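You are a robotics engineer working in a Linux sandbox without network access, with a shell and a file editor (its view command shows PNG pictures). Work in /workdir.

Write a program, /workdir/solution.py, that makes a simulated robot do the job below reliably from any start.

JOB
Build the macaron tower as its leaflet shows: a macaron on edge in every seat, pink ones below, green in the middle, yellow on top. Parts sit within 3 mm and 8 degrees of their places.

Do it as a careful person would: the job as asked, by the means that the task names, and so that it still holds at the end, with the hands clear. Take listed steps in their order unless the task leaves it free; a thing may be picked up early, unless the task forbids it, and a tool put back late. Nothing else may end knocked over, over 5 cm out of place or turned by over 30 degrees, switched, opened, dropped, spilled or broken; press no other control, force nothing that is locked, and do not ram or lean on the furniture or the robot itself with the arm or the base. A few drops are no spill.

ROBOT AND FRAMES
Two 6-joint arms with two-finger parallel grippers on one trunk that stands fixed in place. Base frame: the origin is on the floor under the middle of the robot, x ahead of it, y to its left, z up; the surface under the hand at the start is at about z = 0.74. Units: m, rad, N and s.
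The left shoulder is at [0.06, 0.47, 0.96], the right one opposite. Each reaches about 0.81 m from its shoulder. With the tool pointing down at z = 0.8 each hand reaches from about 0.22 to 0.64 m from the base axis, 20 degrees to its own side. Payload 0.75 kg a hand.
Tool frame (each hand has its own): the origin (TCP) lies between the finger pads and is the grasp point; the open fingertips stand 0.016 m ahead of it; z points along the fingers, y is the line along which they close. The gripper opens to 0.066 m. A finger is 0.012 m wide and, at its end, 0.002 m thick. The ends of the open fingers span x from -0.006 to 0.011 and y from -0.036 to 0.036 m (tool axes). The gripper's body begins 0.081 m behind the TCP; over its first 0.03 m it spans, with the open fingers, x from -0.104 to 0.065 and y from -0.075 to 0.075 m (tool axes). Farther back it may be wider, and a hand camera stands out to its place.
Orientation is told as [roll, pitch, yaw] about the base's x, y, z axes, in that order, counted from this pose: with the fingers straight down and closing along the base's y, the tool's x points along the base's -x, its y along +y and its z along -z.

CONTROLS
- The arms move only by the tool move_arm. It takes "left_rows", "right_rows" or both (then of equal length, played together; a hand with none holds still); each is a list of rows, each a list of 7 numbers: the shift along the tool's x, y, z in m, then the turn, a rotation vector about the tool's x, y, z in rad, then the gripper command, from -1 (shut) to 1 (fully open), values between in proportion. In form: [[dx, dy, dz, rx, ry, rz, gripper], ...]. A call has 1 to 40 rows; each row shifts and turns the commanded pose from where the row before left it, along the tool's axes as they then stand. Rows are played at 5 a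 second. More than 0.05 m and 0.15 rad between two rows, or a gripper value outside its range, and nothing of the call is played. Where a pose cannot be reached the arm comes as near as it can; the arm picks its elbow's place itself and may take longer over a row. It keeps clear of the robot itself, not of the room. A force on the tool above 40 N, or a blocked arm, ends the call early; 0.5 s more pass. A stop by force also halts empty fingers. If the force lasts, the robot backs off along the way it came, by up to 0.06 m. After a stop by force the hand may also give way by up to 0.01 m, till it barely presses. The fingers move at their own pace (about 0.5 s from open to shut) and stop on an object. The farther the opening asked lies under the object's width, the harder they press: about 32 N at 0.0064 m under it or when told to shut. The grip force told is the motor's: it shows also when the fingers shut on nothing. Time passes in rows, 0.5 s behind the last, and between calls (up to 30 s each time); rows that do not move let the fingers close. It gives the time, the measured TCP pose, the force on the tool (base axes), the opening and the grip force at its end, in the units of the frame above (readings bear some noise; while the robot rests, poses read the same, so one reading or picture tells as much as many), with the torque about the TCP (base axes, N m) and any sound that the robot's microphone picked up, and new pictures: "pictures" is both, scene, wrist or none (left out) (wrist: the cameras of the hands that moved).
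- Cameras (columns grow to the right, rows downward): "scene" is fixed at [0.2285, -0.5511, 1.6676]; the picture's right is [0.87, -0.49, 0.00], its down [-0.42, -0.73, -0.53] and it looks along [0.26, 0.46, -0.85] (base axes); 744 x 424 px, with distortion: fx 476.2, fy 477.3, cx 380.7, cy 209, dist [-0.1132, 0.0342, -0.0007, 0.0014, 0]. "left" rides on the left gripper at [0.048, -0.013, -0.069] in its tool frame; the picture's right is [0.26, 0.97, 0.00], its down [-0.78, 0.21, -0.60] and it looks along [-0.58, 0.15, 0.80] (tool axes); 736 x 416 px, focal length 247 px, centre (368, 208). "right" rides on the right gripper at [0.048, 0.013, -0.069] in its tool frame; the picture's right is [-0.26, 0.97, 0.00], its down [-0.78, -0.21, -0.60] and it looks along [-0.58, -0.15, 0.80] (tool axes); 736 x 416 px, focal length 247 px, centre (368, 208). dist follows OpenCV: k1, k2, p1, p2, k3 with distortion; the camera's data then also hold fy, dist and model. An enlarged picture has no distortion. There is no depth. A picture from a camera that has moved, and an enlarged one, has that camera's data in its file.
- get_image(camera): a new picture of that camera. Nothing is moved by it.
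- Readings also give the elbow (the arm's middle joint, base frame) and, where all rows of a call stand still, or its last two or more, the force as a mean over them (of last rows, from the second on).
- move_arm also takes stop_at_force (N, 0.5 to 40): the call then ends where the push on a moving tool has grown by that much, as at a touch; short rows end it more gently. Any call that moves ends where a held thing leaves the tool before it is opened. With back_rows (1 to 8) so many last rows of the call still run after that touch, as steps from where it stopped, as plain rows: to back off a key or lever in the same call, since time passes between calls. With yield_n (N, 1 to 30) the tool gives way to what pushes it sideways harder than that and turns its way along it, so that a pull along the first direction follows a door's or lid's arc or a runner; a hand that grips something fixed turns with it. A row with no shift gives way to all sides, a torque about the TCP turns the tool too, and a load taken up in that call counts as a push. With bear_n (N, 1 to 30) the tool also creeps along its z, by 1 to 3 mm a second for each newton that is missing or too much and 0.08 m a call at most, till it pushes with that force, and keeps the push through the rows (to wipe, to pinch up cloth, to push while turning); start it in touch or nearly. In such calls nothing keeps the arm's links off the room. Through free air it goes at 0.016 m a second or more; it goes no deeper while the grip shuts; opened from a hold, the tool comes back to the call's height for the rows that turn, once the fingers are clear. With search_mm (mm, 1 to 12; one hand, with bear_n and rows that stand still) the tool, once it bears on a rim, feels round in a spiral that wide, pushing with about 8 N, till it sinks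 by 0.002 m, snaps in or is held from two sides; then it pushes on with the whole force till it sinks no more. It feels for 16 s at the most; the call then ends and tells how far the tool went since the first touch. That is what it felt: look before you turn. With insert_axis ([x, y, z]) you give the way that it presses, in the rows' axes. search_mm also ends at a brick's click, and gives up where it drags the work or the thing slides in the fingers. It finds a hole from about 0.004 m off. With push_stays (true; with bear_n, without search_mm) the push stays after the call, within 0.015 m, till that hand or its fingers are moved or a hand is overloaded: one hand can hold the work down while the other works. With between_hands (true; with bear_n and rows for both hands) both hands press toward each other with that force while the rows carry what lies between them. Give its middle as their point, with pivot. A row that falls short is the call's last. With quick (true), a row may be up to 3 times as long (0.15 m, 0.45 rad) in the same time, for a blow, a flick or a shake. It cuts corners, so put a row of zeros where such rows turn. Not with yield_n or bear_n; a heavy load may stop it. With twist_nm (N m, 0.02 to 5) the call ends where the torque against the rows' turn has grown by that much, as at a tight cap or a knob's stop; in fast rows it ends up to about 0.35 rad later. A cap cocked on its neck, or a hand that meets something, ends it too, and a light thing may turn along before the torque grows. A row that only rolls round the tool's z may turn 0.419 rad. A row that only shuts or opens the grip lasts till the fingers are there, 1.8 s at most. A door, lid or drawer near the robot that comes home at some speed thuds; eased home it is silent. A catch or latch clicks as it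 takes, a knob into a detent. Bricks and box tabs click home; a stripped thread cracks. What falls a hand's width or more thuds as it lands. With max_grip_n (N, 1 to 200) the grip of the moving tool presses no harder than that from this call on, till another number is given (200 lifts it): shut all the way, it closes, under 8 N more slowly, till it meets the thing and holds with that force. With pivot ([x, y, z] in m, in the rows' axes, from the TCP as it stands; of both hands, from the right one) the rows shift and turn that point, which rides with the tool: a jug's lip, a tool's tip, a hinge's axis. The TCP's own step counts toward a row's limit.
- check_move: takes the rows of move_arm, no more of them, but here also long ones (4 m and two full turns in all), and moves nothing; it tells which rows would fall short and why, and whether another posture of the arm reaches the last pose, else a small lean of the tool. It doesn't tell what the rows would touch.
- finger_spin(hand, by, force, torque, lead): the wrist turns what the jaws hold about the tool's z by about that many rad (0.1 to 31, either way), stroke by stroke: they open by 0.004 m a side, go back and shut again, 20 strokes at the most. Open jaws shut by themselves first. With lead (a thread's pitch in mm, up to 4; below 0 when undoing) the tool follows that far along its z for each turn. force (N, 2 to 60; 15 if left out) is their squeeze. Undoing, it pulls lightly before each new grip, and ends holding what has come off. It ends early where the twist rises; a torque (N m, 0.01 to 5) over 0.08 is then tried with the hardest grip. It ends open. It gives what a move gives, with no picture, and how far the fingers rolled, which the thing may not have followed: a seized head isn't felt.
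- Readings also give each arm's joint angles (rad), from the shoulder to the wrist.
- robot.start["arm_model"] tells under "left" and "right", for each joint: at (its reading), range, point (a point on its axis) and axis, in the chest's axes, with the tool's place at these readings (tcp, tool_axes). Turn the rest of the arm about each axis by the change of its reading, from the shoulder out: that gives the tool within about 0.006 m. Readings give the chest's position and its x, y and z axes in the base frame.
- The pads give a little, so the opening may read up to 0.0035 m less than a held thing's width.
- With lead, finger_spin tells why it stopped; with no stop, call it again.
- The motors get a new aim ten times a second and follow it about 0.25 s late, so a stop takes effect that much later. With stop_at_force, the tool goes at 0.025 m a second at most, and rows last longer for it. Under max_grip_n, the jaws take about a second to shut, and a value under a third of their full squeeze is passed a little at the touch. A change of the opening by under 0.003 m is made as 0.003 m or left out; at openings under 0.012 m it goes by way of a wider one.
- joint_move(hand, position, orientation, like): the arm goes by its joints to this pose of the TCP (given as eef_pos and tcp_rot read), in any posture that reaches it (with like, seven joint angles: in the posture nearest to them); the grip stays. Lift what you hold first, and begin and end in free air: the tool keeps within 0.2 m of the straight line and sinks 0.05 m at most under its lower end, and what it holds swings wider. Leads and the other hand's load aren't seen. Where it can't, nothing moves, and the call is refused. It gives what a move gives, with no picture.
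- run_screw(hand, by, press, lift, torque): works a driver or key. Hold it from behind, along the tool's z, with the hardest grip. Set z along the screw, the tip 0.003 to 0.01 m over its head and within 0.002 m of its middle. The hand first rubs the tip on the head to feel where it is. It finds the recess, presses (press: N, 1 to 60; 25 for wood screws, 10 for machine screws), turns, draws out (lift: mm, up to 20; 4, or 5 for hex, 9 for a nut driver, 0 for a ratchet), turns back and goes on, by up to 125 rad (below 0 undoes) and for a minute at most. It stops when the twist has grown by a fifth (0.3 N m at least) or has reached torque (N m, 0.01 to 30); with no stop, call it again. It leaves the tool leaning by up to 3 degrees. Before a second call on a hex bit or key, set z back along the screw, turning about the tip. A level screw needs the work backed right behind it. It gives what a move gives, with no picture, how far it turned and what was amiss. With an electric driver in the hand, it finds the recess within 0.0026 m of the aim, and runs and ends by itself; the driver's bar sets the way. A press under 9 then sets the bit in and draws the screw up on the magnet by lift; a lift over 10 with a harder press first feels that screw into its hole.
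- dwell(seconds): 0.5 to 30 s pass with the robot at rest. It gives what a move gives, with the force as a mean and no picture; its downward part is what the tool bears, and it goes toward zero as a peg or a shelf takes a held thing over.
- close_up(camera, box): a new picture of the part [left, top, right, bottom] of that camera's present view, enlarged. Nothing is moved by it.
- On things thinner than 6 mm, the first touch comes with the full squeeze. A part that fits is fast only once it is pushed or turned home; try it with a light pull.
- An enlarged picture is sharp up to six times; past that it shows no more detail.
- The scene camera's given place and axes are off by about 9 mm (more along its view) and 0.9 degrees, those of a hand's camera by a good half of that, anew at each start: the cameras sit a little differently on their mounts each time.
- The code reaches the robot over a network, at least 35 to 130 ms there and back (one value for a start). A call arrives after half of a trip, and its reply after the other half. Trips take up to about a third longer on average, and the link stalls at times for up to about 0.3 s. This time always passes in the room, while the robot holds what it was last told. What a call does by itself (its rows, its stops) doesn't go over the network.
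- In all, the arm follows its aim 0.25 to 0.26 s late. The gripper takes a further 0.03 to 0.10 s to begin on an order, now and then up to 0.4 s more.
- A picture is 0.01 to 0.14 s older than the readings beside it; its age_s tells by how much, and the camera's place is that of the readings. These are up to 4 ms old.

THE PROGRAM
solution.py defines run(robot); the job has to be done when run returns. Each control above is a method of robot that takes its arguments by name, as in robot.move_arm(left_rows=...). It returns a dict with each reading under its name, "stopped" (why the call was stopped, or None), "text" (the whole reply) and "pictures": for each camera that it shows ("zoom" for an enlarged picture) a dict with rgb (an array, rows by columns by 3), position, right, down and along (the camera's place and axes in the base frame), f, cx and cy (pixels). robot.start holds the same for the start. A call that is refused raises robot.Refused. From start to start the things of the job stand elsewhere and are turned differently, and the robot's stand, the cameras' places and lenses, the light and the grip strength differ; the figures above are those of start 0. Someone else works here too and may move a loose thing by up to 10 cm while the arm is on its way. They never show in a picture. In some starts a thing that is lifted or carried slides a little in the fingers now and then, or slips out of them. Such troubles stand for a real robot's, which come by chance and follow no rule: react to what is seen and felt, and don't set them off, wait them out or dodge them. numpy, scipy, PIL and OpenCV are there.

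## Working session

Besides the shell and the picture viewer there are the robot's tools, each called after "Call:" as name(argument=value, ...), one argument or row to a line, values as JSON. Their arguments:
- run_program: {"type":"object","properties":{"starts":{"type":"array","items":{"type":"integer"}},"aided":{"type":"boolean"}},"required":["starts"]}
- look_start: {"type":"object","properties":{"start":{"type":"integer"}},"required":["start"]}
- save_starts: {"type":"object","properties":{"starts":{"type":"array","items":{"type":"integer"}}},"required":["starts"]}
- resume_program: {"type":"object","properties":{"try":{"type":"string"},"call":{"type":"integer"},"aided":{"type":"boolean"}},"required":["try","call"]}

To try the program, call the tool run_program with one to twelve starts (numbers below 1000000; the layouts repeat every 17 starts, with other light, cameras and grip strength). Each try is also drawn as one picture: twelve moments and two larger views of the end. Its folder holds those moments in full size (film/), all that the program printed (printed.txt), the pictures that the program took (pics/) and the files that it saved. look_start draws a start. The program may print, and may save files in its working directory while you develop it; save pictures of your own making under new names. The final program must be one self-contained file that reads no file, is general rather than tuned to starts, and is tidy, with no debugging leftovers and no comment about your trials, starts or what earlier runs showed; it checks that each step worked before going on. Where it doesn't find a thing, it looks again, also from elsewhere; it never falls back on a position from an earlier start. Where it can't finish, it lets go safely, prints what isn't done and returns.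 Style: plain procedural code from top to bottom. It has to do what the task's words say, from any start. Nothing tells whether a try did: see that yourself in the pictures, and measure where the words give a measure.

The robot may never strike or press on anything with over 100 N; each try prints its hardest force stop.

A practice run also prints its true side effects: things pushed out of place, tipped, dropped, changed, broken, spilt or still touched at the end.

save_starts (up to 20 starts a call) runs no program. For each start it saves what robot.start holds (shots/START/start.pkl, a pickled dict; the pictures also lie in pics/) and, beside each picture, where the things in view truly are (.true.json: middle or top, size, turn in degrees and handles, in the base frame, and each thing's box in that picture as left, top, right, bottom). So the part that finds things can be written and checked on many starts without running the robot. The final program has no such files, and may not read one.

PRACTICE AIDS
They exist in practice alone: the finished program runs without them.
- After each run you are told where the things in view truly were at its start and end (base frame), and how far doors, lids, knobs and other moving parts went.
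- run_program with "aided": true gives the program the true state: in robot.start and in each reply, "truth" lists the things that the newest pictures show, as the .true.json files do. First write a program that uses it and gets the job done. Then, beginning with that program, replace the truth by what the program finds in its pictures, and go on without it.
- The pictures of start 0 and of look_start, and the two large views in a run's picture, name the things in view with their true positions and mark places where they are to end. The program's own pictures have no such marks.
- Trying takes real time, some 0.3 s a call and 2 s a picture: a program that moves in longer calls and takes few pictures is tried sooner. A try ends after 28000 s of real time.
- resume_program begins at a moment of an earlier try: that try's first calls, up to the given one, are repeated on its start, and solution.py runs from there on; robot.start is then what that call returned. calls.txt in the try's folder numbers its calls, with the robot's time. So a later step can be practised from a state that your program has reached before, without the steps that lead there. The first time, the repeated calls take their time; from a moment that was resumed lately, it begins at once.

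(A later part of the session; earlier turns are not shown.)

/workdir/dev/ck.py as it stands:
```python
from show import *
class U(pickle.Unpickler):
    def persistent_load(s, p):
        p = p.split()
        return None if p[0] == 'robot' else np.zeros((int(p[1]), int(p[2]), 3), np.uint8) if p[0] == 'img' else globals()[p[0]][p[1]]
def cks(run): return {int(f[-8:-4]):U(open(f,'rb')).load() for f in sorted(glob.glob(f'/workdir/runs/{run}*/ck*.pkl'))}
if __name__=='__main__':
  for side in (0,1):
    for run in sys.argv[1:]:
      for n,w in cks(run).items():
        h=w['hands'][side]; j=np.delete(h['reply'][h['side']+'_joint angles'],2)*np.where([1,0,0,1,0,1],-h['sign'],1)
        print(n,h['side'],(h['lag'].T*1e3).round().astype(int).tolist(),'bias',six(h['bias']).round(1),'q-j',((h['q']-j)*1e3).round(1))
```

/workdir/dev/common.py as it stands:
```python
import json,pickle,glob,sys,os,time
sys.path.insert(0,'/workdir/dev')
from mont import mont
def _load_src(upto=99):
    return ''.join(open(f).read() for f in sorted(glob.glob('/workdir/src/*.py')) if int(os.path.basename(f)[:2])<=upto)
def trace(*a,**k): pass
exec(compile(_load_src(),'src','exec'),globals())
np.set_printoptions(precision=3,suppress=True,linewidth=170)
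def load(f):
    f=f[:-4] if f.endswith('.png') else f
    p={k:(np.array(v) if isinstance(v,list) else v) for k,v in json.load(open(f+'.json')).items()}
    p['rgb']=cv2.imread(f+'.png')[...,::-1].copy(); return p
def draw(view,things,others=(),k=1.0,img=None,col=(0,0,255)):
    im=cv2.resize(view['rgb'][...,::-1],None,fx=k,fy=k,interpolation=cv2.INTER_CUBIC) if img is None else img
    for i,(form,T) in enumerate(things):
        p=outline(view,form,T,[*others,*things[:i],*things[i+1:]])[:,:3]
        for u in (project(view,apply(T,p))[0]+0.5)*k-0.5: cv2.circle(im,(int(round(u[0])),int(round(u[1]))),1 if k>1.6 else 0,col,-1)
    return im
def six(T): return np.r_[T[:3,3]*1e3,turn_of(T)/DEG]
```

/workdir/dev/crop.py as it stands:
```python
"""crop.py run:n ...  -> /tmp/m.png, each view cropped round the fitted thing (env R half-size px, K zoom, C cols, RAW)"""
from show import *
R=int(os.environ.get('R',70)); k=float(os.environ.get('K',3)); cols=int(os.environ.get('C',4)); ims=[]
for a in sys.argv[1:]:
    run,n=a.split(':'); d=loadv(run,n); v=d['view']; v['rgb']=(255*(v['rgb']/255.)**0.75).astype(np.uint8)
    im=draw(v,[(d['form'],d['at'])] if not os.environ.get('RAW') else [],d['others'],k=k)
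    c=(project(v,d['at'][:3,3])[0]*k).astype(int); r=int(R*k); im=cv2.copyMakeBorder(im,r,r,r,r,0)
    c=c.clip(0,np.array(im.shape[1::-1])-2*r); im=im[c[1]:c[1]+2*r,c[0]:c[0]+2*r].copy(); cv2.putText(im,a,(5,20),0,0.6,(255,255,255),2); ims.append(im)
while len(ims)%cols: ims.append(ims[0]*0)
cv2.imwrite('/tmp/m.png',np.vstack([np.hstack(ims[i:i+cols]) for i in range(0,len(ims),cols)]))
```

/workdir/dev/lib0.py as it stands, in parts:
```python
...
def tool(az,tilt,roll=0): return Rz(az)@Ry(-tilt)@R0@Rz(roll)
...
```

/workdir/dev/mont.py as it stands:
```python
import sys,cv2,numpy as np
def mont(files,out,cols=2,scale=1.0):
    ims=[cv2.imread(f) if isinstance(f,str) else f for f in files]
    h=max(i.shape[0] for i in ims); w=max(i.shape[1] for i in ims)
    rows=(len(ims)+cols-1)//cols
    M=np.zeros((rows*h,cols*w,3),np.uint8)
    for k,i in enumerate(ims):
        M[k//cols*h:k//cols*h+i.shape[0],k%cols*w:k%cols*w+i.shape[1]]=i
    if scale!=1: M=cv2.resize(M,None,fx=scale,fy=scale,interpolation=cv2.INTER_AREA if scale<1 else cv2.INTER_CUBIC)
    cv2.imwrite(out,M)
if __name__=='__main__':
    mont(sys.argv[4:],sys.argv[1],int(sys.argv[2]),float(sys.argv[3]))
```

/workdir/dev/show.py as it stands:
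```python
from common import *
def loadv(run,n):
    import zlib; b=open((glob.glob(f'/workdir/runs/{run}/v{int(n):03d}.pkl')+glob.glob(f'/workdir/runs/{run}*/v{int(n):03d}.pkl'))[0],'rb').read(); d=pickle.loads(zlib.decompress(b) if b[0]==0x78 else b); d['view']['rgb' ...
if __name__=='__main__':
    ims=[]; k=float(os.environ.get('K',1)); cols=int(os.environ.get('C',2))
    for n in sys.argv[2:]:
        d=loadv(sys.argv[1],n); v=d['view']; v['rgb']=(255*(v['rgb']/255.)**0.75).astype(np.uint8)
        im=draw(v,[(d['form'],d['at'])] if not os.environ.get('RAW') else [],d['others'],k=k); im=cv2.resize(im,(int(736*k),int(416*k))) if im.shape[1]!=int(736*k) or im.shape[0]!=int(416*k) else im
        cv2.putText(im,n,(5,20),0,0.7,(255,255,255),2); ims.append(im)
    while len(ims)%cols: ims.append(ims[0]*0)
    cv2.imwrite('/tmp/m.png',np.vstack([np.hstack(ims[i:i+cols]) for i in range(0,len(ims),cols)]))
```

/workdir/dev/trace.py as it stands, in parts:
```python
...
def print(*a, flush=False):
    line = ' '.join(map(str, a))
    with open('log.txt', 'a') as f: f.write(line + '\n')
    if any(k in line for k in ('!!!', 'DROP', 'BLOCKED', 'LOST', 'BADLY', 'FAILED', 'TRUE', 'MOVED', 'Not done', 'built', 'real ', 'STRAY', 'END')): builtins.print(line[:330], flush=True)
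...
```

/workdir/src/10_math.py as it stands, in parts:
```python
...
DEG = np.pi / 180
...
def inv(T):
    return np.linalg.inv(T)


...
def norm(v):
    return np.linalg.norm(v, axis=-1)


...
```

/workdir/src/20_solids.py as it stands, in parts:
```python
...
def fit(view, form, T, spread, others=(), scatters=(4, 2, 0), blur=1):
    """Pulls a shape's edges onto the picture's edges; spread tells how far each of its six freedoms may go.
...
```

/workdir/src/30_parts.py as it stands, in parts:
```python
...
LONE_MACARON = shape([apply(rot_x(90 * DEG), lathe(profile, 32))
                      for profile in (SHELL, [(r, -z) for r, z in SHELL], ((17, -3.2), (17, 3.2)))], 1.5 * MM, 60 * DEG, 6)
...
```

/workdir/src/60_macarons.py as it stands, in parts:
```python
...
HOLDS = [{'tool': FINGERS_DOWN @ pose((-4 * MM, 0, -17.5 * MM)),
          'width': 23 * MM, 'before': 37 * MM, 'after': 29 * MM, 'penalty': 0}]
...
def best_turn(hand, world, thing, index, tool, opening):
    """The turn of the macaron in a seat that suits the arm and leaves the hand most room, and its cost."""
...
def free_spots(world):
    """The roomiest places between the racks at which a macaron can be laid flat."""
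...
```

View /tmp/m.png

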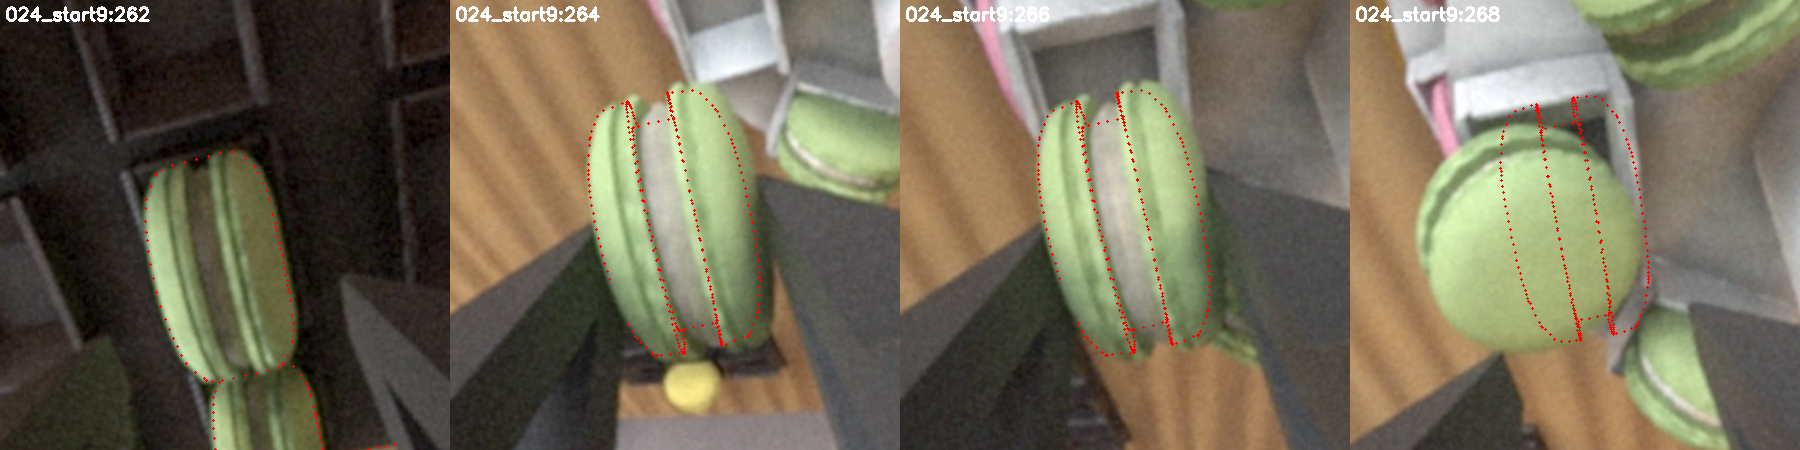

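```bash
cd /workdir && cat > dev/t_held3.py <<'EOF'
from show import *
import re
from multiprocessing import Pool
def job(a):
    run,n,op,colour=a; d=loadv(run,n); view=d['view']; tool=d['others'][0][1]; others=d['others']; old=inv(tool)@d['at']
    face=op<0.03
    hold=HOLDS[0] if face else min(HOLDS[1:],key=lambda h:np.arccos(min(1,abs(inv(h['tool'])[:3,1]@old[:3,1]))))
    nom=inv(hold['tool']); start=tool@nom
    spread=np.r_[np.where(abs(nom[1,:3])>0.9,0.0005,0.004),0.06,1e-4,0.06]
    T,s=fit(view,LONE_MACARON,start,spread,others,(10,6,3,0))
    new=inv(tool)@T
    ang=lambda H:np.arccos(min(1,abs(nom[:3,1]@H[:3,1])))/DEG
    s0=fit(view,LONE_MACARON,d['at'],[1e-5]*6,others,(0,))[1]
    return run,n,face,s0,s,old[:3,3]*1e3,new[:3,3]*1e3,ang(old),ang(new)
jobs=[]
for d in sorted(sum((glob.glob(f'/workdir/runs/{r}*') for r in sys.argv[1:]),[])):
    op=0;colour=None;first=False
    for l in open(d+'/log.txt'):
        w=l.split()
        if len(w)>3 and w[2]=='grip': op=float(w[3]); first=True
        if len(w)>3 and w[2]=='=====': colour=w[3]
        if len(w)>3 and w[2]=='held' and first: jobs.append((d.split('/')[-1],w[-1][1:],op,colour)); first=False
with Pool(2) as p: R=p.map(job,jobs)
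pickle.dump(R,open('/tmp/held.pkl','wb'))
for face in (True,False):
    A=[r for r in R if r[2]==face]; print('face' if face else 'rim',len(A))
    for name,f in (('old y',lambda r:r[5][1]),('new y',lambda r:r[6][1]),('old ang',lambda r:r[7]),('new ang',lambda r:r[8]),('s0',lambda r:r[3]),('s',lambda r:r[4]),('dx',lambda r:r[6][0]),('dz',lambda r:r[6][2])):
        print('  ',name,np.percentile([f(r) for r in A],[0,2,10,50,90,98,100]))
for r in sorted(R,key=lambda r:-norm(r[5]-r[6]))[:15]: print(r[0],r[1],r[2],'%.2f %.2f'%r[3:5],r[5].round(1),r[6].round(1),'%.1f %.1f'%r[7:])
print()
for r in sorted(R,key=lambda r:r[4])[:10]: print(r[0],r[1],r[2],'%.2f %.2f'%r[3:5],r[5].round(1),r[6].round(1),'%.1f %.1f'%r[7:])
EOF
cd dev && time python3 t_held3.py 021 022 023_start10 024
```

```text
face 260
   old y [-2.903 -0.508 -0.198 -0.013  0.231  0.544  1.115]
   new y [-1.281 -0.472 -0.19  -0.014  0.198  0.53   0.684]
   old ang [0.068 0.202 0.42  1.55  3.004 4.703 8.079]
   new ang [ 0.255  0.584  0.889  1.622  2.814  4.094 10.217]
   s0 [0.401 0.564 0.621 0.709 0.761 0.781 0.795]
   s [0.589 0.621 0.649 0.724 0.765 0.787 0.799]
   dx [-2.024  0.185  1.611  3.29   5.307  7.334  9.913]
   dz [13.616 15.05  15.871 17.272 20.067 25.309 26.942]
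rim 57
   old y [-0.479 -0.405 -0.229 -0.038  0.291  0.393  0.421]
   new y [-0.971 -0.396 -0.228 -0.022  0.363  0.411  0.417]
   old ang [0.04  0.192 0.531 1.591 4.048 6.681 7.16 ]
   new ang [0.029 0.205 0.382 1.365 3.781 6.924 8.351]
   s0 [0.573 0.608 0.628 0.705 0.794 0.844 0.854]
   s [0.494 0.608 0.642 0.712 0.795 0.844 0.85 ]
   dx [-2.884  0.     0.75   2.91   6.     7.391  7.725]
   dz [ 8.64   9.342 10.341 14.599 17.389 20.397 21.959]
021_start0 023 True 0.40 0.68 [-8.  -0.2 33. ] [ 1.5 -1.3 21.2] 1.7 10.2
024_start9 171 False 0.63 0.49 [ 9.  -0.5 17.9] [ 5. -1. 22.] 0.9 8.4
024_start9 264 True 0.58 0.63 [ 1.6 -2.9 20.8] [ 3.3 -0.1 16.7] 8.1 1.6
021_start1 078 True 0.59 0.68 [ 3.8 -0.1 18.1] [ 2.   0.  21.3] 0.2 1.0
021_start0 108 True 0.62 0.71 [ 3.6 -0.  22.1] [ 2.4 -0.1 25. ] 0.7 0.9
021_start1 062 True 0.62 0.69 [ 4.1 -0.1 17.6] [ 2.3  0.  20.2] 0.4 0.8
021_start1 107 True 0.56 0.60 [ 5.4  0.1 16.7] [ 3.7  0.1 19.2] 0.4 2.3
021_start1 123 True 0.58 0.65 [ 5.5  0.1 14.5] [ 4.4  0.1 17.2] 0.1 1.7
021_start0 132 True 0.63 0.67 [ 1.4  0.1 16.3] [-0.   0.1 18.3] 0.6 1.3
023_start10 129 True 0.68 0.66 [ 2.5 -0.  15.9] [ 1.3  0.1 17.7] 1.3 1.0
021_start2 175 False 0.63 0.70 [ 2.1 -0.1 16.2] [ 2.   0.2 17.5] 2.2 0.7
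021_start3 165 False 0.65 0.71 [ 1.1  0.2 15.8] [ 0.5  0.4 16.9] 1.7 0.2
021_start0 168 False 0.64 0.72 [ 2.9  0.3 15.3] [ 2.3  0.4 16.3] 2.0 0.4
022_start10 018 True 0.70 0.70 [ 3.8  0.6 15.6] [ 3.4 -0.1 16.4] 5.3 1.2
021_start2 193 False 0.63 0.75 [ 2.  -0.1 14.5] [ 1.6  0.  14. ] 1.9 1.2

024_start9 171 False 0.63 0.49 [ 9.  -0.5 17.9] [ 5. -1. 22.] 0.9 8.4
024_start7 139 True 0.59 0.59 [ 3.7 -0.2 18.9] [ 3.6 -0.2 18.7] 2.2 2.3
021_start1 107 True 0.56 0.60 [ 5.4  0.1 16.7] [ 3.7  0.1 19.2] 0.4 2.3
022_start4 184 False 0.61 0.61 [ 4.6  0.2 16.5] [ 4.6  0.2 16.4] 1.1 1.1
022_start15 131 True 0.61 0.61 [ 4.3 -0.1 19. ] [ 4.3 -0.1 19. ] 2.1 2.1
024_start9 256 False 0.62 0.61 [ 7.  -0.2 10.3] [ 7.  -0.2 10.3] 1.9 1.9
024_start7 131 True 0.62 0.62 [ 2.7  0.3 17.7] [ 2.7  0.3 17.7] 0.5 0.5
021_start0 176 False 0.61 0.62 [ 3.7 -0.1 14.6] [ 3.8 -0.2 15.2] 1.3 1.2
021_start1 046 True 0.56 0.62 [ 3.8  0.2 14.9] [ 3.8  0.2 15.2] 0.5 0.7
022_start7 085 True 0.62 0.62 [ 3.1 -0.4 16.9] [ 3.1 -0.4 16.9] 3.7 3.7
real	0m52.157s
user	1m39.500s
sys	0m1.921s
```

```bash
cd /workdir/dev && R=110 K=2 python3 crop.py 021_start0:23 024_start9:171 021_start0:108 024_start7:139; grep -B8 -A8 "v023" ../runs/021_start0/log.txt | cut -c1-140
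```

```text
  91  239s look rack [-3.2 4.3 -2.7 | 1.4 2.5 0.0] 0.7713 v020
  91  239s miss [-1.6 -3.8 -78.3 | -0.3 2.2 -0.5] 
  93  241s look rack [0.1 0.7 -0.3 | 0.0 0.1 0.1] 0.6561 v021
  93  241s miss [2.4 1.7 -5.3 | -0.2 0.1 0.4] 
  99  250s end [0.8 3.5 -4.9 | -1.0 0.2 0.1] 
 100  252s grip 0.0238 
 102  255s way 0.3827 
 104  261s look base [14.3 -0.0 -1.6 | 1.4 -2.5 -1.3] 0.7386 v022
 104  261s held [12.0 -0.2 -15.5 | 1.6 -0.0 0.3] [-0.008 -0.     0.033] 0.5941 v023
 104  261s miss [-9.9 -2.6 -57.2 | 0.9 -1.7 -1.5] 
 106  264s look base [0.4 -0.5 0.1 | -0.0 -0.2 0.1] 0.7324 v024
 106  264s held [0.1 0.1 -0.4 | 0.1 -0.0 0.5] [-0.008 -0.     0.033] 0.616 v025
 106  264s miss [0.2 0.9 -7.9 | 0.1 -0.0 -0.9] 
 110  270s end [0.8 -1.0 -0.7 | -0.1 0.1 0.2] 
 114  274s look base [-0.2 0.2 0.1 | -0.0 0.0 -0.0] 0.7316 v026
 114  274s seated base 8 [-0.8 -0.2 1.3 | -2.2 -0.0 -0.5] 0.8375 v027
 114  274s ===== pink left 2 0 
```

View /tmp/m.png

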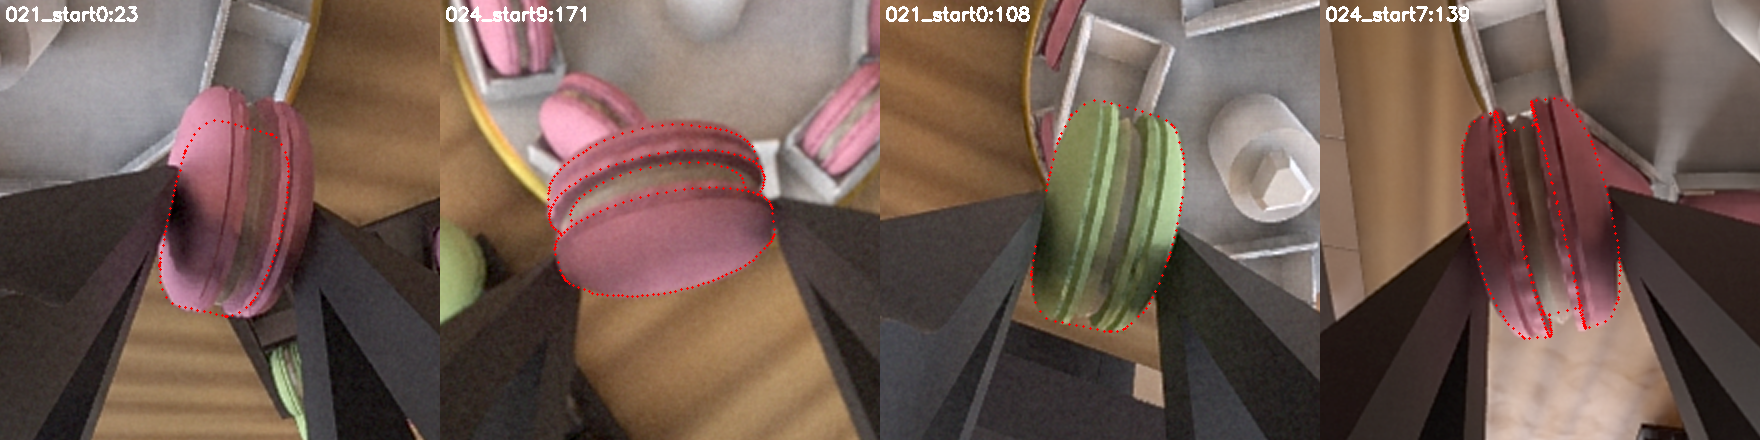

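```bash
cd /workdir && grep -H "left the tool" runs/02[1-4]_*/log.txt | cut -c6-200; for r in 022_start9 022_start14 022_start15 023_start9 023_start14; do echo == $r; grep -E "TRUE|!!!|LOST" runs/$r/log.txt | cut -c1-200 | head -8; done
```

```text
022_start14/log.txt: 596 1142s !!! stopped in row 1 (right hand): the held thing left the tool; the commanded pose is now the measured one ['stopped in row 1 (right hand): the held thing left the
022_start15/log.txt: 445  826s !!! stopped in row 7 (left hand): the held thing left the tool; the commanded pose is now the measured one ['heard: thud', 'stopped in row 7 (left hand): the held t
022_start9/log.txt: 460  870s !!! stopped in row 8 (right hand): the held thing left the tool; the commanded pose is now the measured one ['stopped in row 8 (right hand): the held thing left the 
023_start7/log.txt: 306  579s !!! stopped in row 3 (right hand): the held thing left the tool; the commanded pose is now the measured one ['stopped in row 3 (right hand): the held thing left the 
024_start7/log.txt: 601 1069s !!! stopped in row 3 (right hand): the held thing left the tool; the commanded pose is now the measured one ['stopped in row 3 (right hand): the held thing left the 
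== 022_start9
 460  870s !!! stopped in row 8 (right hand): the held thing left the tool; the commanded pose is now the measured one ['stopped in row 8 (right hand): the held thing left the tool; the commanded pose
 460  870s LOST 0 [380.8 -71.2 943.9 | -178.1 17.7 -1.4] 
   TRUE tower base [0.346, 0.08, 0.78] 177.0 0
   TRUE middle tier [0.347, 0.08, 0.842] -63.0 0
   TRUE top tier [0.663, -0.217, 0.779] -7.0 0
   TRUE macarons 13 ['?? [0.454, -0.027, 0.751] -2.0 tilt 0', 'b 0.5/80', 'b 0.7/80', 'b 0.9/80', 'b 0.9/80', 'b 1.1/80', 'b 1.1/80', 'b 1.2/80', 'b 1.5/80', 'b 1.7/80', 'm 1.1/80', 'm 1.6/80', 'm 1.9
== 022_start14
 596 1142s !!! stopped in row 1 (right hand): the held thing left the tool; the commanded pose is now the measured one ['stopped in row 1 (right hand): the held thing left the tool; the commanded pose
 596 1142s LOST 0.0281 [492.6 -72.0 812.9 | 114.4 129.9 11.4] 
   TRUE tower base [0.345, 0.078, 0.78] -107.0 0
   TRUE middle tier [0.346, 0.079, 0.842] -107.0 0
   TRUE top tier [0.346, 0.079, 0.903] 15.0 0
   TRUE macarons 13 ['b 0.7/80', 'b 1.0/80', 'b 1.1/80', 'b 1.1/80', 'b 1.3/80', 'b 1.4/80', 'b 1.9/80', 'm 0.5/80', 'm 1.2/80', 'm 1.2/80', 'm 1.4/80', 'm 1.5/80', 't 1.1/80']
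== 022_start15
 445  826s !!! stopped in row 7 (left hand): the held thing left the tool; the commanded pose is now the measured one ['heard: thud', 'stopped in row 7 (left hand): the held thing left the tool; the c
 445  826s LOST 0 [426.1 190.4 945.8 | -27.3 -176.9 -0.6] 
   TRUE tower base [0.342, -0.005, 0.78] -78.0 0
   TRUE middle tier [0.342, -0.006, 0.842] 42.0 0
   TRUE top tier [0.637, -0.263, 0.779] 15.0 0
   TRUE macarons 14 ['?? [0.405, 0.119, 0.751] 138.0 tilt 180', '?? [0.434, -0.189, 0.768] -12.0 tilt 90', '?? [0.469, -0.249, 0.768] -12.0 tilt 90', 'b 0.6/80', 'b 0.8/80', 'b 0.9/80', 'b 0.9/80', 'b
== 023_start9
 197  379s LOST [0.362 0.002 0.831] 
   TRUE tower base [0.342, 0.07, 0.78] 178.0 0
   TRUE middle tier [0.758, 0.41, 0.774] -95.0 0
   TRUE top tier [0.663, -0.217, 0.779] -7.0 0
   TRUE macarons 14 ['?? [0.38, -0.138, 0.768] -83.0 tilt 90', '?? [0.384, -0.086, 0.768] -83.0 tilt 90', '?? [0.422, -0.194, 0.768] -5.0 tilt 90', '?? [0.426, -0.142, 0.768] -175.0 tilt 90', '?? [0.4
 245  460s LOST [ 0.353 -0.002  0.82 ] 
   TRUE tower base [0.342, 0.07, 0.78] 178.0 0
   TRUE middle tier [0.758, 0.41, 0.774] -95.0 0
== 023_start14
 202  393s LOST [0.349 0.012 0.828] 
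   TRUE tower base [0.34, 0.075, 0.78] -109.0 0
   TRUE middle tier [0.727, 0.387, 0.774] 101.0 0
   TRUE top tier [0.613, -0.158, 0.779] 1.0 0
   TRUE macarons 13 ['?? [0.406, -0.082, 0.768] -169.0 tilt 90', '?? [0.413, -0.134, 0.768] -10.0 tilt 90', '?? [0.437, 0.388, 0.768] 167.0 tilt 90', '?? [0.452, -0.076, 0.768] -170.0 tilt 90', '?? [0
 264  505s LOST [ 0.346 -0.001  0.817] 
   TRUE tower base [0.34, 0.075, 0.78] -109.0 0
   TRUE middle tier [0.727, 0.387, 0.774] 101.0 0
```

```bash
cd /workdir && awk '$1+0>=290 && $1+0<=312' runs/023_start7/log.txt | grep -v -i "true" | cut -c1-150; echo; awk '$1+0>=585 && $1+0<=612' runs/024_start7/log.txt | grep -v -i "true"| cut -c1-150; echo;  awk '$1+0>=585 && $1+0<=600' runs/022_start14/log.txt | grep -v -i "true"| cut -c1-150; awk '$1+0>=450 && $1+0<=462' runs/022_start9/log.txt | grep -v -i "true"| cut -c1-150
```

```text
 291  553s stray [1.5 -1.9 2.2 | -1.8 -0.0 0.2] 0.8638 v091
 291  553s miss [3.4 0.3 -1.7 | -1.5 0.6 -0.4] 
 295  558s lined [0.8 -0.1 0.3 | 0.1 0.1 -0.1] 
 297  560s end [0.3 -1.2 2.9 | 0.6 0.5 0.4] 
 299  563s grip 0.0409 
 301  566s target base 6 1.4 
 303  572s look base [13.1 3.0 8.9 | 1.6 0.6 -1.9] 0.6368 v092
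 303  572s held [-0.2 1.0 1.0 | 2.6 0.0 3.2] [0.003 0.    0.012] 0.881 v093
 303  572s miss [-14.9 5.8 -99.7 | -3.5 -0.9 -3.7] 
 305  576s look base [-2.1 -2.1 -1.7 | -0.6 0.3 -0.2] 0.597 v094
 305  576s held [-0.0 -0.2 8.2 | -1.4 -0.0 1.4] [-0.004  0.     0.008] 0.8272 v095
 305  576s miss [-13.5 0.0 -8.2 | -0.8 0.6 -0.7] 
 306  579s !!! stopped in row 3 (right hand): the held thing left the tool; the commanded pose is now the measured one ['stopped in row 3 (right hand)
 306  579s PUT FAILED 0.0347 [359.5 -97.2 805.4 | -101.9 94.9 44.9] 
 306  579s ===== pink 5 4 6 
 306  579s LOST [ 0.359 -0.097  0.805] 

 586 1038s look base [-2.8 9.1 14.2 | 2.9 3.5 -0.4] 0.6001 v205
 586 1038s look rack [14.9 2.8 1.3 | -2.1 -3.0 1.4] 0.6454 v206
 586 1038s patches v207
 587 1038s STRAY? [ 0.498 -0.146  0.758] [0. 0. 1.] 0.006514 0.7844 0.7826 v208
 587 1038s ===== pink 1 1 5 
 587 1038s plan right 1 4.023 
 591 1052s stray [-3.0 0.7 4.1 | -0.0 0.0 -0.0] 0.6647 v209
 591 1052s miss [-10.8 2.8 -108.7 | -0.0 -0.3 0.0] 
 594 1057s stray [2.9 0.4 4.3 | 0.0 -0.0 -0.0] 0.6478 v210
 594 1057s miss [-0.2 4.9 -5.5 | 0.1 0.3 -0.0] 
 596 1061s lined [-0.3 0.4 0.2 | 0.1 -0.0 -0.0] 
 598 1063s end [-2.2 -0.0 -1.0 | -0.0 -0.4 -0.1] 
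 599 1065s grip 0.0412 
 601 1069s !!! stopped in row 3 (right hand): the held thing left the tool; the commanded pose is now the measured one ['stopped in row 3 (right hand)
 601 1069s ===== pink 1 0 6 
 601 1069s LOST [ 0.507 -0.148  0.769] 
 609 1077s look base [-13.3 10.0 15.7 | 2.5 3.7 0.1] 0.6035 v211
 609 1077s look rack [11.5 -4.4 1.9 | 1.0 -2.5 0.6] 0.6861 v212
 609 1077s patches v213
 610 1077s STRAY? [ 0.508 -0.151  0.75 ] [-0.154 -0.067  0.986] -0.003283 0.8241 0 v214
 610 1077s ===== pink 1 1 6 
 610 1077s plan right 1 4.297 

 586 1128s look rack [-4.8 -0.5 -3.7 | -0.1 -0.2 -1.1] 0.6507 v187
 586 1128s miss [-1.5 6.1 -8.8 | 0.3 0.2 -1.0] 
 590 1135s lined [0.6 -1.5 0.2 | 0.3 -0.1 -0.1] 
 592 1137s end [1.1 0.7 -1.7 | 0.1 0.0 -0.1] 
 593 1139s grip 0.0412 
 595 1142s way 1.44 
 596 1142s !!! stopped in row 1 (right hand): the held thing left the tool; the commanded pose is now the measured one ['stopped in row 1 (right hand)
 596 1142s LOST 0.0281 [492.6 -72.0 812.9 | 114.4 129.9 11.4] 
 451  855s look rack [-7.4 25.2 -4.9 | 6.6 1.6 3.6] 0.6851 v137
 451  855s miss [2.8 1.9 -133.4 | -7.3 0.8 3.6] 
 453  858s look rack [3.7 -1.0 1.9 | -0.5 -0.7 -1.7] 0.546 v138
 453  858s miss [-5.3 -1.3 -2.5 | 0.3 -0.8 -1.5] 
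 454  860s lined [0.5 0.3 0.8 | 0.4 0.0 -0.2] 
 456  862s end [0.2 0.6 0.8 | -0.3 -0.3 0.1] 
 457  865s grip 0.0228 
 459  867s way 0.5326 
 460  870s !!! stopped in row 8 (right hand): the held thing left the tool; the commanded pose is now the measured one ['stopped in row 8 (right hand)
 460  870s LOST 0 [380.8 -71.2 943.9 | -178.1 17.7 -1.4] 
```

```bash
cd /workdir && grep -E "=====|plan|target|STRAY\?" runs/024_start7/log.txt | awk '$1>=400' | cut -c1-130 | head -50; cat > dev/t_plan2.py <<'EOF'
from ck import *
run,n=sys.argv[1],int(sys.argv[2]); w=cks(run)[n]
tier,colour={4:(w['base'],'pink'),6:(w['middle'],'green'),8:(w['top'],'yellow')}[w['step']]
for h in w['hands']: h['bias']=np.eye(4)
src=[(t,k) for t in [*filter(is_stray,w['things']),*w['racks']] for k,c in enumerate(t['filled']) if c==colour][0]
print('source',(src[0]['pose']@src[0]['seats'][src[1]])[:3,3],(src[0]['pose']@src[0]['seats'][src[1]])[:3,1],'racks',[r['pose'][:3,3] for r in w['racks']],[r['filled'] for r in w['racks']])
TOO_HARD=99
for hand in w['hands']:
    for i,hold in enumerate(HOLDS):
        c=best_turn(hand,w,*src,hold['tool'],hold['before'])[1]
        if c>6: continue
        f=lambda t,ks:min([best_turn(hand,w,t,k,hold['tool'],hold['after'])[1] for k in ks] or [np.inf])
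        print(hand['side'],i,'take %.2f'%c,'seat %.2f'%f(tier,[k for k,c in enumerate(tier['filled']) if not c]),'racks',*['%.2f'%f(r,[k for k,c in enumerate(r['filled']) if not c]) for r in w['racks']],'spot',*['%.2f'%f(s,[0]) for s in free_spots(w)],flush=True)
print([s['pose'][:2,3] for s in free_spots(w)])
EOF
ls runs/024_start7/ck* | tr '\n' ' '
```

```text
 403  756s ===== pink 1 1 0 
 403  756s plan right 0 0.8439 
 415  775s target base 3 0.5424 
 418  783s ===== pink 1 0 1 
 425  787s STRAY? [ 0.451 -0.193  0.751] [-0.  0.  1.] -0.0001385 0.6761 0.6766 v157
 425  787s ===== pink 1 1 1 
 425  787s plan right 12 2.754 
 443  823s target stray macaron 0 1.895 
 454  839s ===== pink 1 0 2 
 461  844s STRAY? [ 0.499 -0.143  0.76 ] [-0. -0.  1.] 0.008476 0.7951 0.7807 v167
 461  844s ===== pink 1 1 2 
 461  844s plan right 1 3.069 
 479  876s target stray macaron 0 2.24 
 494  894s ===== pink 1 0 3 
 501  899s STRAY? [ 0.551 -0.152  0.747] [-0.105 -0.017  0.994] -0.005452 0.7918 0 v175
 501  899s ===== pink 1 1 3 
 501  899s plan right 12 3.324 
 517  929s target stray macaron 0 2.495 
 520  938s ===== pink 1 0 4 
 527  942s STRAY? [ 0.473 -0.262  0.796] [-0.238  0.337  0.911] 0.001866 0.1097 0.06002 v181
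 528  942s STRAY? [ 0.485 -0.264  0.752] [0. 0. 1.] -0.01132 0 0 v182
 531  952s STRAY? [ 0.448 -0.274  0.752] [0. 0. 1.] -0.00736 0 0 v187
 532  952s STRAY? [ 0.477 -0.273  0.752] [0. 0. 1.] -0.01122 0 0 v188
 533  952s STRAY? [ 0.451 -0.274  0.773] [-1.    -0.019 -0.01 ] -0.005217 0.1362 0 v189
 538  968s STRAY? [ 0.386 -0.246  0.75 ] [-0. -0.  1.] -0.001071 0.8374 0.767 v196
 538  968s ===== pink 1 1 4 
 538  968s plan right 12 3.624 
 555 1004s target stray macaron 0 2.796 
 580 1033s ===== pink 1 0 5 
 587 1038s STRAY? [ 0.498 -0.146  0.758] [0. 0. 1.] 0.006514 0.7844 0.7826 v208
 587 1038s ===== pink 1 1 5 
 587 1038s plan right 1 4.023 
 601 1069s ===== pink 1 0 6 
 610 1077s STRAY? [ 0.508 -0.151  0.75 ] [-0.154 -0.067  0.986] -0.003283 0.8241 0 v214
 610 1077s ===== pink 1 1 6 
 610 1077s plan right 1 4.297 
 629 1114s target stray macaron 0 3.439 
 651 1142s ===== pink 1 0 7 
 658 1146s STRAY? [ 0.55  -0.154  0.747] [-0.106 -0.013  0.994] -0.005467 0.7651 0 v223
 658 1146s ===== pink 1 1 7 
 658 1146s plan right 12 4.542 
 682 1186s target stray macaron 0 3.695 
runs/024_start7/ck0000.pkl runs/024_start7/ck0002.pkl runs/024_start7/ck0018.pkl runs/024_start7/ck0024.pkl runs/024_start7/ck0044.pkl runs/024_start7/ck0064.pkl runs/024_start7/ck0071.pkl runs/024_start7/ck0109.pkl runs/024_start7/ck0138.pkl runs/024_start7/ck0166.pkl runs/024_start7/ck0185.pkl runs/024_start7/ck0243.pkl runs/024_start7/ck0277.pkl runs/024_start7/ck0310.pkl runs/024_start7/ck0339.pkl runs/024_start7/ck0371.pkl runs/024_start7/ck0403.pkl runs/024_start7/ck0418.pkl runs/024_start7/ck0425.pkl runs/024_start7/ck0454.pkl runs/024_start7/ck0461.pkl runs/024_start7/ck0494.pkl runs/024_start7/ck0501.pkl runs/024_start7/ck0520.pkl runs/024_start7/ck0538.pkl runs/024_start7/ck0580.pkl runs/024_start7/ck0587.pkl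 runs/024_start7/ck0601.pkl runs/024_start7/ck0610.pkl runs/024_start7/ck0651.pkl runs/024_start7/ck0658.pkl runs/024_start7/ck0686.pkl 
```

```bash
cd /workdir/dev && time python3 t_plan2.py 024_start7 461
```

```text
source [ 0.499 -0.143  0.76 ] [-0. -0.  1.] racks [array([0.509, 0.17 , 0.74 ]), array([ 0.439, -0.336,  0.74 ])] [[None, 'green', None, 'green', None, 'yellow', 'green', None, None], ['yellow', None, 'green', None, 'green', None, None, 'green', 'yellow']]
right 1 take 0.33 seat inf racks inf inf spot inf inf 0.34 inf
right 2 take 0.57 seat inf racks inf inf spot 0.63 0.61 0.59 inf
right 3 take 0.84 seat inf racks inf 0.90 spot 1.04 0.92 0.91 1.26
right 9 take 1.02 seat inf racks inf 0.89 spot 2.39 1.92 1.92 2.23
right 10 take 0.58 seat inf racks inf inf spot 0.76 0.62 0.61 inf
right 11 take 0.36 seat inf racks inf inf spot inf inf 0.37 inf
right 12 take 0.29 seat inf racks inf inf spot inf inf 2.16 inf
[array([ 0.55 , -0.019]), array([ 0.6  , -0.083]), array([ 0.6  , -0.209]), array([ 0.6  , -0.019])]
real	0m8.589s
user	0m8.339s
sys	0m0.075s
```

```bash
cd /workdir && for r in 7 9 14 15; do echo == $r; grep -E "DROP|TRUE mac" runs/024_start$r/log.txt | awk '/DROP/{d=$0; getline; s=""; if (match($0,/\?\?[^\x27]*/)) s=substr($0,RSTART,RLENGTH); print d, s}' | cut -c1-130; done
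```

```text
== 7
  63  147s DROP 8 11 [0.346 0.044 0.891]  ?? [0.342, 0.071, 0.788] -85.0 tilt 80
 184  351s DROP 9 15 [0.404 0.039 0.89 ]  ?? [0.611, -0.47, 0.751] -17.0 tilt 0
 417  780s DROP 14 21 [ 0.335 -0.028  0.888]  ?? [0.455, -0.19, 0.751] -144.0 tilt 180
 519  934s DROP 10 12 [ 0.504 -0.148  0.894]  ?? [0.385, -0.244, 0.751] 157.0 tilt 180
 684 1192s DROP 13 14 [ 0.504 -0.148  0.889]  ?? [0.292, -0.284, 0.761] 19.0 tilt 90
== 9
 122  258s DROP 12 15 [0.384 0.109 0.89 ]  ?? [0.386, 0.082, 0.766] 176.0 tilt 180
 245  465s DROP 5 12 [ 0.376 -0.057  0.891]  
 338  615s DROP 1 23 [ 0.426 -0.089  0.886]  
 400  718s DROP 9 17 [ 0.418 -0.048  0.885]  
 646 1180s DROP 15 29 [0.415 0.191 0.945]  ?? [0.413, 0.262, 0.761] -69.0 tilt 90
 713 1295s DROP 7 17 [0.462 0.176 0.948]  ?? [0.587, 0.081, 0.751] -163.0 tilt 180
 955 1729s DROP 12 29 [ 0.407 -0.061  0.948]  ?? [0.186, -0.531, 0.761] 83.0 tilt 87
== 14
  63  155s DROP 6 31 [0.424 0.292 0.89 ]  ?? [0.397, 0.193, 0.751] 64.0 tilt 180
 308  580s DROP 6 13 [0.277 0.035 0.889]  
== 15
 258  459s DROP 25 27 [ 0.299 -0.051  0.889]  ?? [0.305, -0.014, 0.766] -89.0 tilt 180
 392  688s DROP 10 23 [ 0.427 -0.142  0.888]  ?? [0.576, -0.126, 0.751] -71.0 tilt 180
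 621 1039s DROP 16 17 [ 0.307 -0.247  0.894]  ?? [0.178, -0.355, 0.751] -121.0 tilt 180
```

```bash
cd /workdir && python3 dev/mont.py /tmp/m.png 3 0.8 shots/7/pics/000_scene.png shots/9/pics/000_scene.png shots/14/pics/000_scene.png shots/15/pics/000_scene.png shots/2/pics/000_scene.png shots/5/pics/000_scene.png 2>&1 | tail -3; ls shots/7/pics
```

```text
000_left.json
000_left.png
000_left.true.json
000_right.json
000_right.png
000_right.true.json
000_scene.json
000_scene.png
000_scene.true.json
```

View /tmp/m.png

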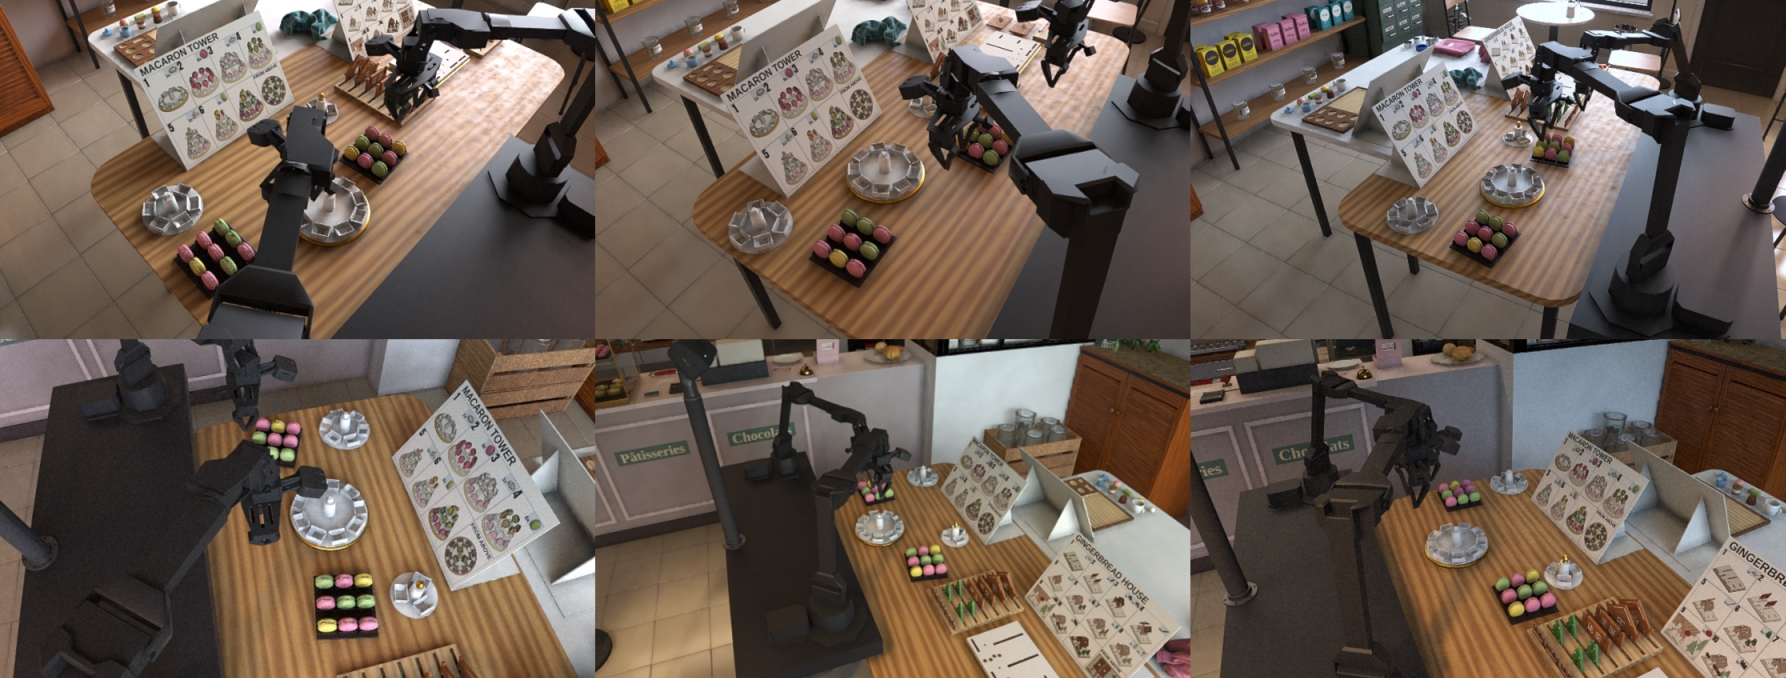

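```bash
cd /workdir && for r in 7 9 14 15; do echo == $r; grep -E "STRAY\?" runs/024_start$r/log.txt | awk '$(NF-2)>0.35' | cut -c1-130; done
```

```text
== 7
  71  155s STRAY? [0.341 0.077 0.789] [-0.981 -0.005  0.195] 0.001477 0.6584 0.3348 v017
 235  478s STRAY? [ 0.428 -0.311  0.802] [0. 0. 1.] 0.003456 0.3521 0.3059 v100
 236  478s STRAY? [ 0.394 -0.342  0.801] [ 0.033 -0.949  0.315] -0.00674 0.4035 0.2568 v101
 243  507s STRAY? [ 0.608 -0.471  0.751] [-0. -0.  1.] -0.0007055 0.8065 0.7107 v110
 425  787s STRAY? [ 0.451 -0.193  0.751] [-0.  0.  1.] -0.0001385 0.6761 0.6766 v157
 461  844s STRAY? [ 0.499 -0.143  0.76 ] [-0. -0.  1.] 0.008476 0.7951 0.7807 v167
 501  899s STRAY? [ 0.551 -0.152  0.747] [-0.105 -0.017  0.994] -0.005452 0.7918 0 v175
 538  968s STRAY? [ 0.386 -0.246  0.75 ] [-0. -0.  1.] -0.001071 0.8374 0.767 v196
 587 1038s STRAY? [ 0.498 -0.146  0.758] [0. 0. 1.] 0.006514 0.7844 0.7826 v208
 610 1077s STRAY? [ 0.508 -0.151  0.75 ] [-0.154 -0.067  0.986] -0.003283 0.8241 0 v214
 658 1146s STRAY? [ 0.55  -0.154  0.747] [-0.106 -0.013  0.994] -0.005467 0.7651 0 v223
== 9
 130  266s STRAY? [0.383 0.084 0.767] [-0.  0.  1.] 0.0007116 0.8138 0.7215 v034
 253  474s STRAY? [ 0.378 -0.158  0.769] [-0.045 -0.417  0.908] 0.0006972 0.7024 0.5671 v066
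 346  625s STRAY? [ 0.427 -0.087  0.769] [-0.202 -0.856  0.476] 0.0003743 0.7381 0.4673 v092
 408  726s STRAY? [ 0.425 -0.096  0.773] [-0.313 -0.053  0.948] 0.00148 0.8648 0.6124 v111
 419  753s STRAY? [ 0.426 -0.097  0.769] [0.016 0.366 0.931] 0.001582 0.6974 0.4779 v118
 445  805s STRAY? [ 0.426 -0.098  0.772] [-0.247 -0.04   0.968] 0.001103 0.7829 0.6438 v127
 456  832s STRAY? [ 0.425 -0.097  0.769] [0.035 0.375 0.927] 0.001494 0.6899 0.5095 v135
 482  884s STRAY? [ 0.426 -0.098  0.773] [-0.232 -0.03   0.972] 0.00228 0.8062 0.6438 v145
 518  942s STRAY? [ 0.426 -0.098  0.773] [-0.151  0.031  0.988] 0.003115 0.8492 0.6496 v160
 654 1189s STRAY? [0.415 0.263 0.763] [-0.939 -0.343  0.016] 0.002102 0.7799 0.2164 v207
 721 1302s STRAY? [0.586 0.078 0.75 ] [ 0. -0.  1.] -0.001434 0.6981 0.6941 v225
 825 1477s STRAY? [ 0.304 -0.085  0.752] [ 0. -0.  1.] 0.0005612 0.8211 0.8021 v250
 893 1602s STRAY? [0.404 0.07  0.835] [-0.411 -0.025  0.911] -0.0007079 0.7831 0.5401 v273
 980 1794s STRAY? [0.284 0.149 0.765] [ 0.587 -0.798  0.133] -0.006674 0.7702 0 v313
 998 1839s STRAY? [0.283 0.149 0.767] [ 0.588 -0.796  0.142] -0.006719 0.734 0 v328
== 14
  71  164s STRAY? [0.395 0.192 0.751] [ 0. -0.  1.] -0.0006637 0.7839 0.6769 v017
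 288  531s STRAY? [0.302 0.008 0.78 ] [-0.456 -0.743  0.49 ] 0.0001734 0.7539 0.4456 v081
 316  590s STRAY? [0.267 0.048 0.778] [-0.927 -0.317  0.199] 5.744e-06 0.7736 0.35 v090
== 15
 266  468s STRAY? [ 0.306 -0.018  0.765] [0. 0. 1.] -0.001377 0.7297 0.6951 v066
 311  548s STRAY? [ 0.302 -0.24   0.753] [0. 0. 1.] 0.001265 0.8072 0.7585 v077
 400  695s STRAY? [ 0.578 -0.123  0.747] [0.017 0.039 0.999] -0.004579 0.7421 0 v102
 449  770s STRAY? [ 0.299 -0.258  0.753] [0. 0. 1.] 0.001388 0.7976 0.7517 v114
 507  850s STRAY? [ 0.545 -0.052  0.752] [-0.365 -0.214  0.906] -0.003741 0.8145 0 v126
 557  927s STRAY? [ 0.303 -0.254  0.753] [-0. -0.  1.] 0.001745 0.8437 0.775 v136
 593  987s STRAY? [ 0.549 -0.052  0.753] [-0.375 -0.22   0.901] -0.003875 0.8082 0 v145
 650 1103s STRAY? [ 0.442 -0.342  0.79 ] [0.152 0.852 0.502] 0.006962 0.4422 0 v177
 654 1112s STRAY? [ 0.503 -0.316  0.752] [0.144 0.577 0.804] -0.00654 0.3819 0 v182
 665 1141s STRAY? [ 0.785 -0.104  0.759] [0.84  0.262 0.475] -0.002108 0.5659 0.4616 v193
```

```bash
cd /workdir/dev && R=150 K=1.25 C=5 python3 crop.py 024_start9:313 024_start15:193 024_start15:126 024_start9:111 024_start9:118 024_start9:66 024_start9:92 024_start7:17 024_start14:81 024_start9:273; awk '$1+0>=925 && $1+0<=982' ../runs/024_start9/log.txt | grep -v -i "true"| cut -c1-150 | grep -v -E "lined|miss| look "
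```

```text
 932 1685s end [-0.5 -0.7 -1.6 | -0.0 0.2 0.1] 
 936 1690s seated middle tier 5 [0.3 -1.2 -0.3 | 0.5 -0.0 1.1] 0.8 1 0.738 v286
 936 1690s ===== green 1 1 0 
 936 1690s plan right 7 1.332 
 950 1720s end [0.2 -0.1 -0.6 | 0.2 0.1 0.0] 
 951 1722s grip 0.0406 
 953 1724s target middle tier 3 0.4528 
 955 1729s !!! None ['heard: thud'] 
 955 1729s DROP 12 29 [ 0.407 -0.061  0.948] 
 956 1733s PUT FAILED 0 [406.6 -61.5 947.9 | 39.2 173.3 -7.0] 
 956 1733s ===== green 1 0 1 
 956 1733s LOST [ 0.407 -0.064  0.918] 
 962 1739s patches v291
 963 1739s STRAY? [ 0.33  -0.028  0.758] [0.064 0.958 0.281] -0.005876 0.2559 0 v292
 964 1739s STRAY? [ 0.366 -0.022  0.8  ] [-0.034 -0.211  0.977] -0.006482 0.033 0 v293
 966 1751s patches v297
 967 1751s STRAY? [ 0.35  -0.035  0.789] [-0.005  0.669  0.743] -0.004385 0.08182 0 v298
 968 1751s STRAY? [ 0.371 -0.029  0.802] [ 0.12  -0.62   0.775] 0.004522 0.06729 0 v299
 970 1764s patches v302
 971 1764s STRAY? [ 0.281 -0.006  0.755] [0.508 0.685 0.523] -0.006323 0.335 0 v303
 972 1764s STRAY? [ 0.36  -0.023  0.773] [-0.428  0.817  0.387] -0.006703 0.2288 0 v304
 976 1783s patches v308
 977 1783s STRAY? [0.389 0.148 0.752] [-0.374 -0.45   0.811] -0.00645 0.0883 0 v309
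 979 1794s patches v312
 980 1794s STRAY? [0.284 0.149 0.765] [ 0.587 -0.798  0.133] -0.006674 0.7702 0 v313
 980 1794s ===== green 1 1 1 
 980 1794s plan left 7 3.497 
```

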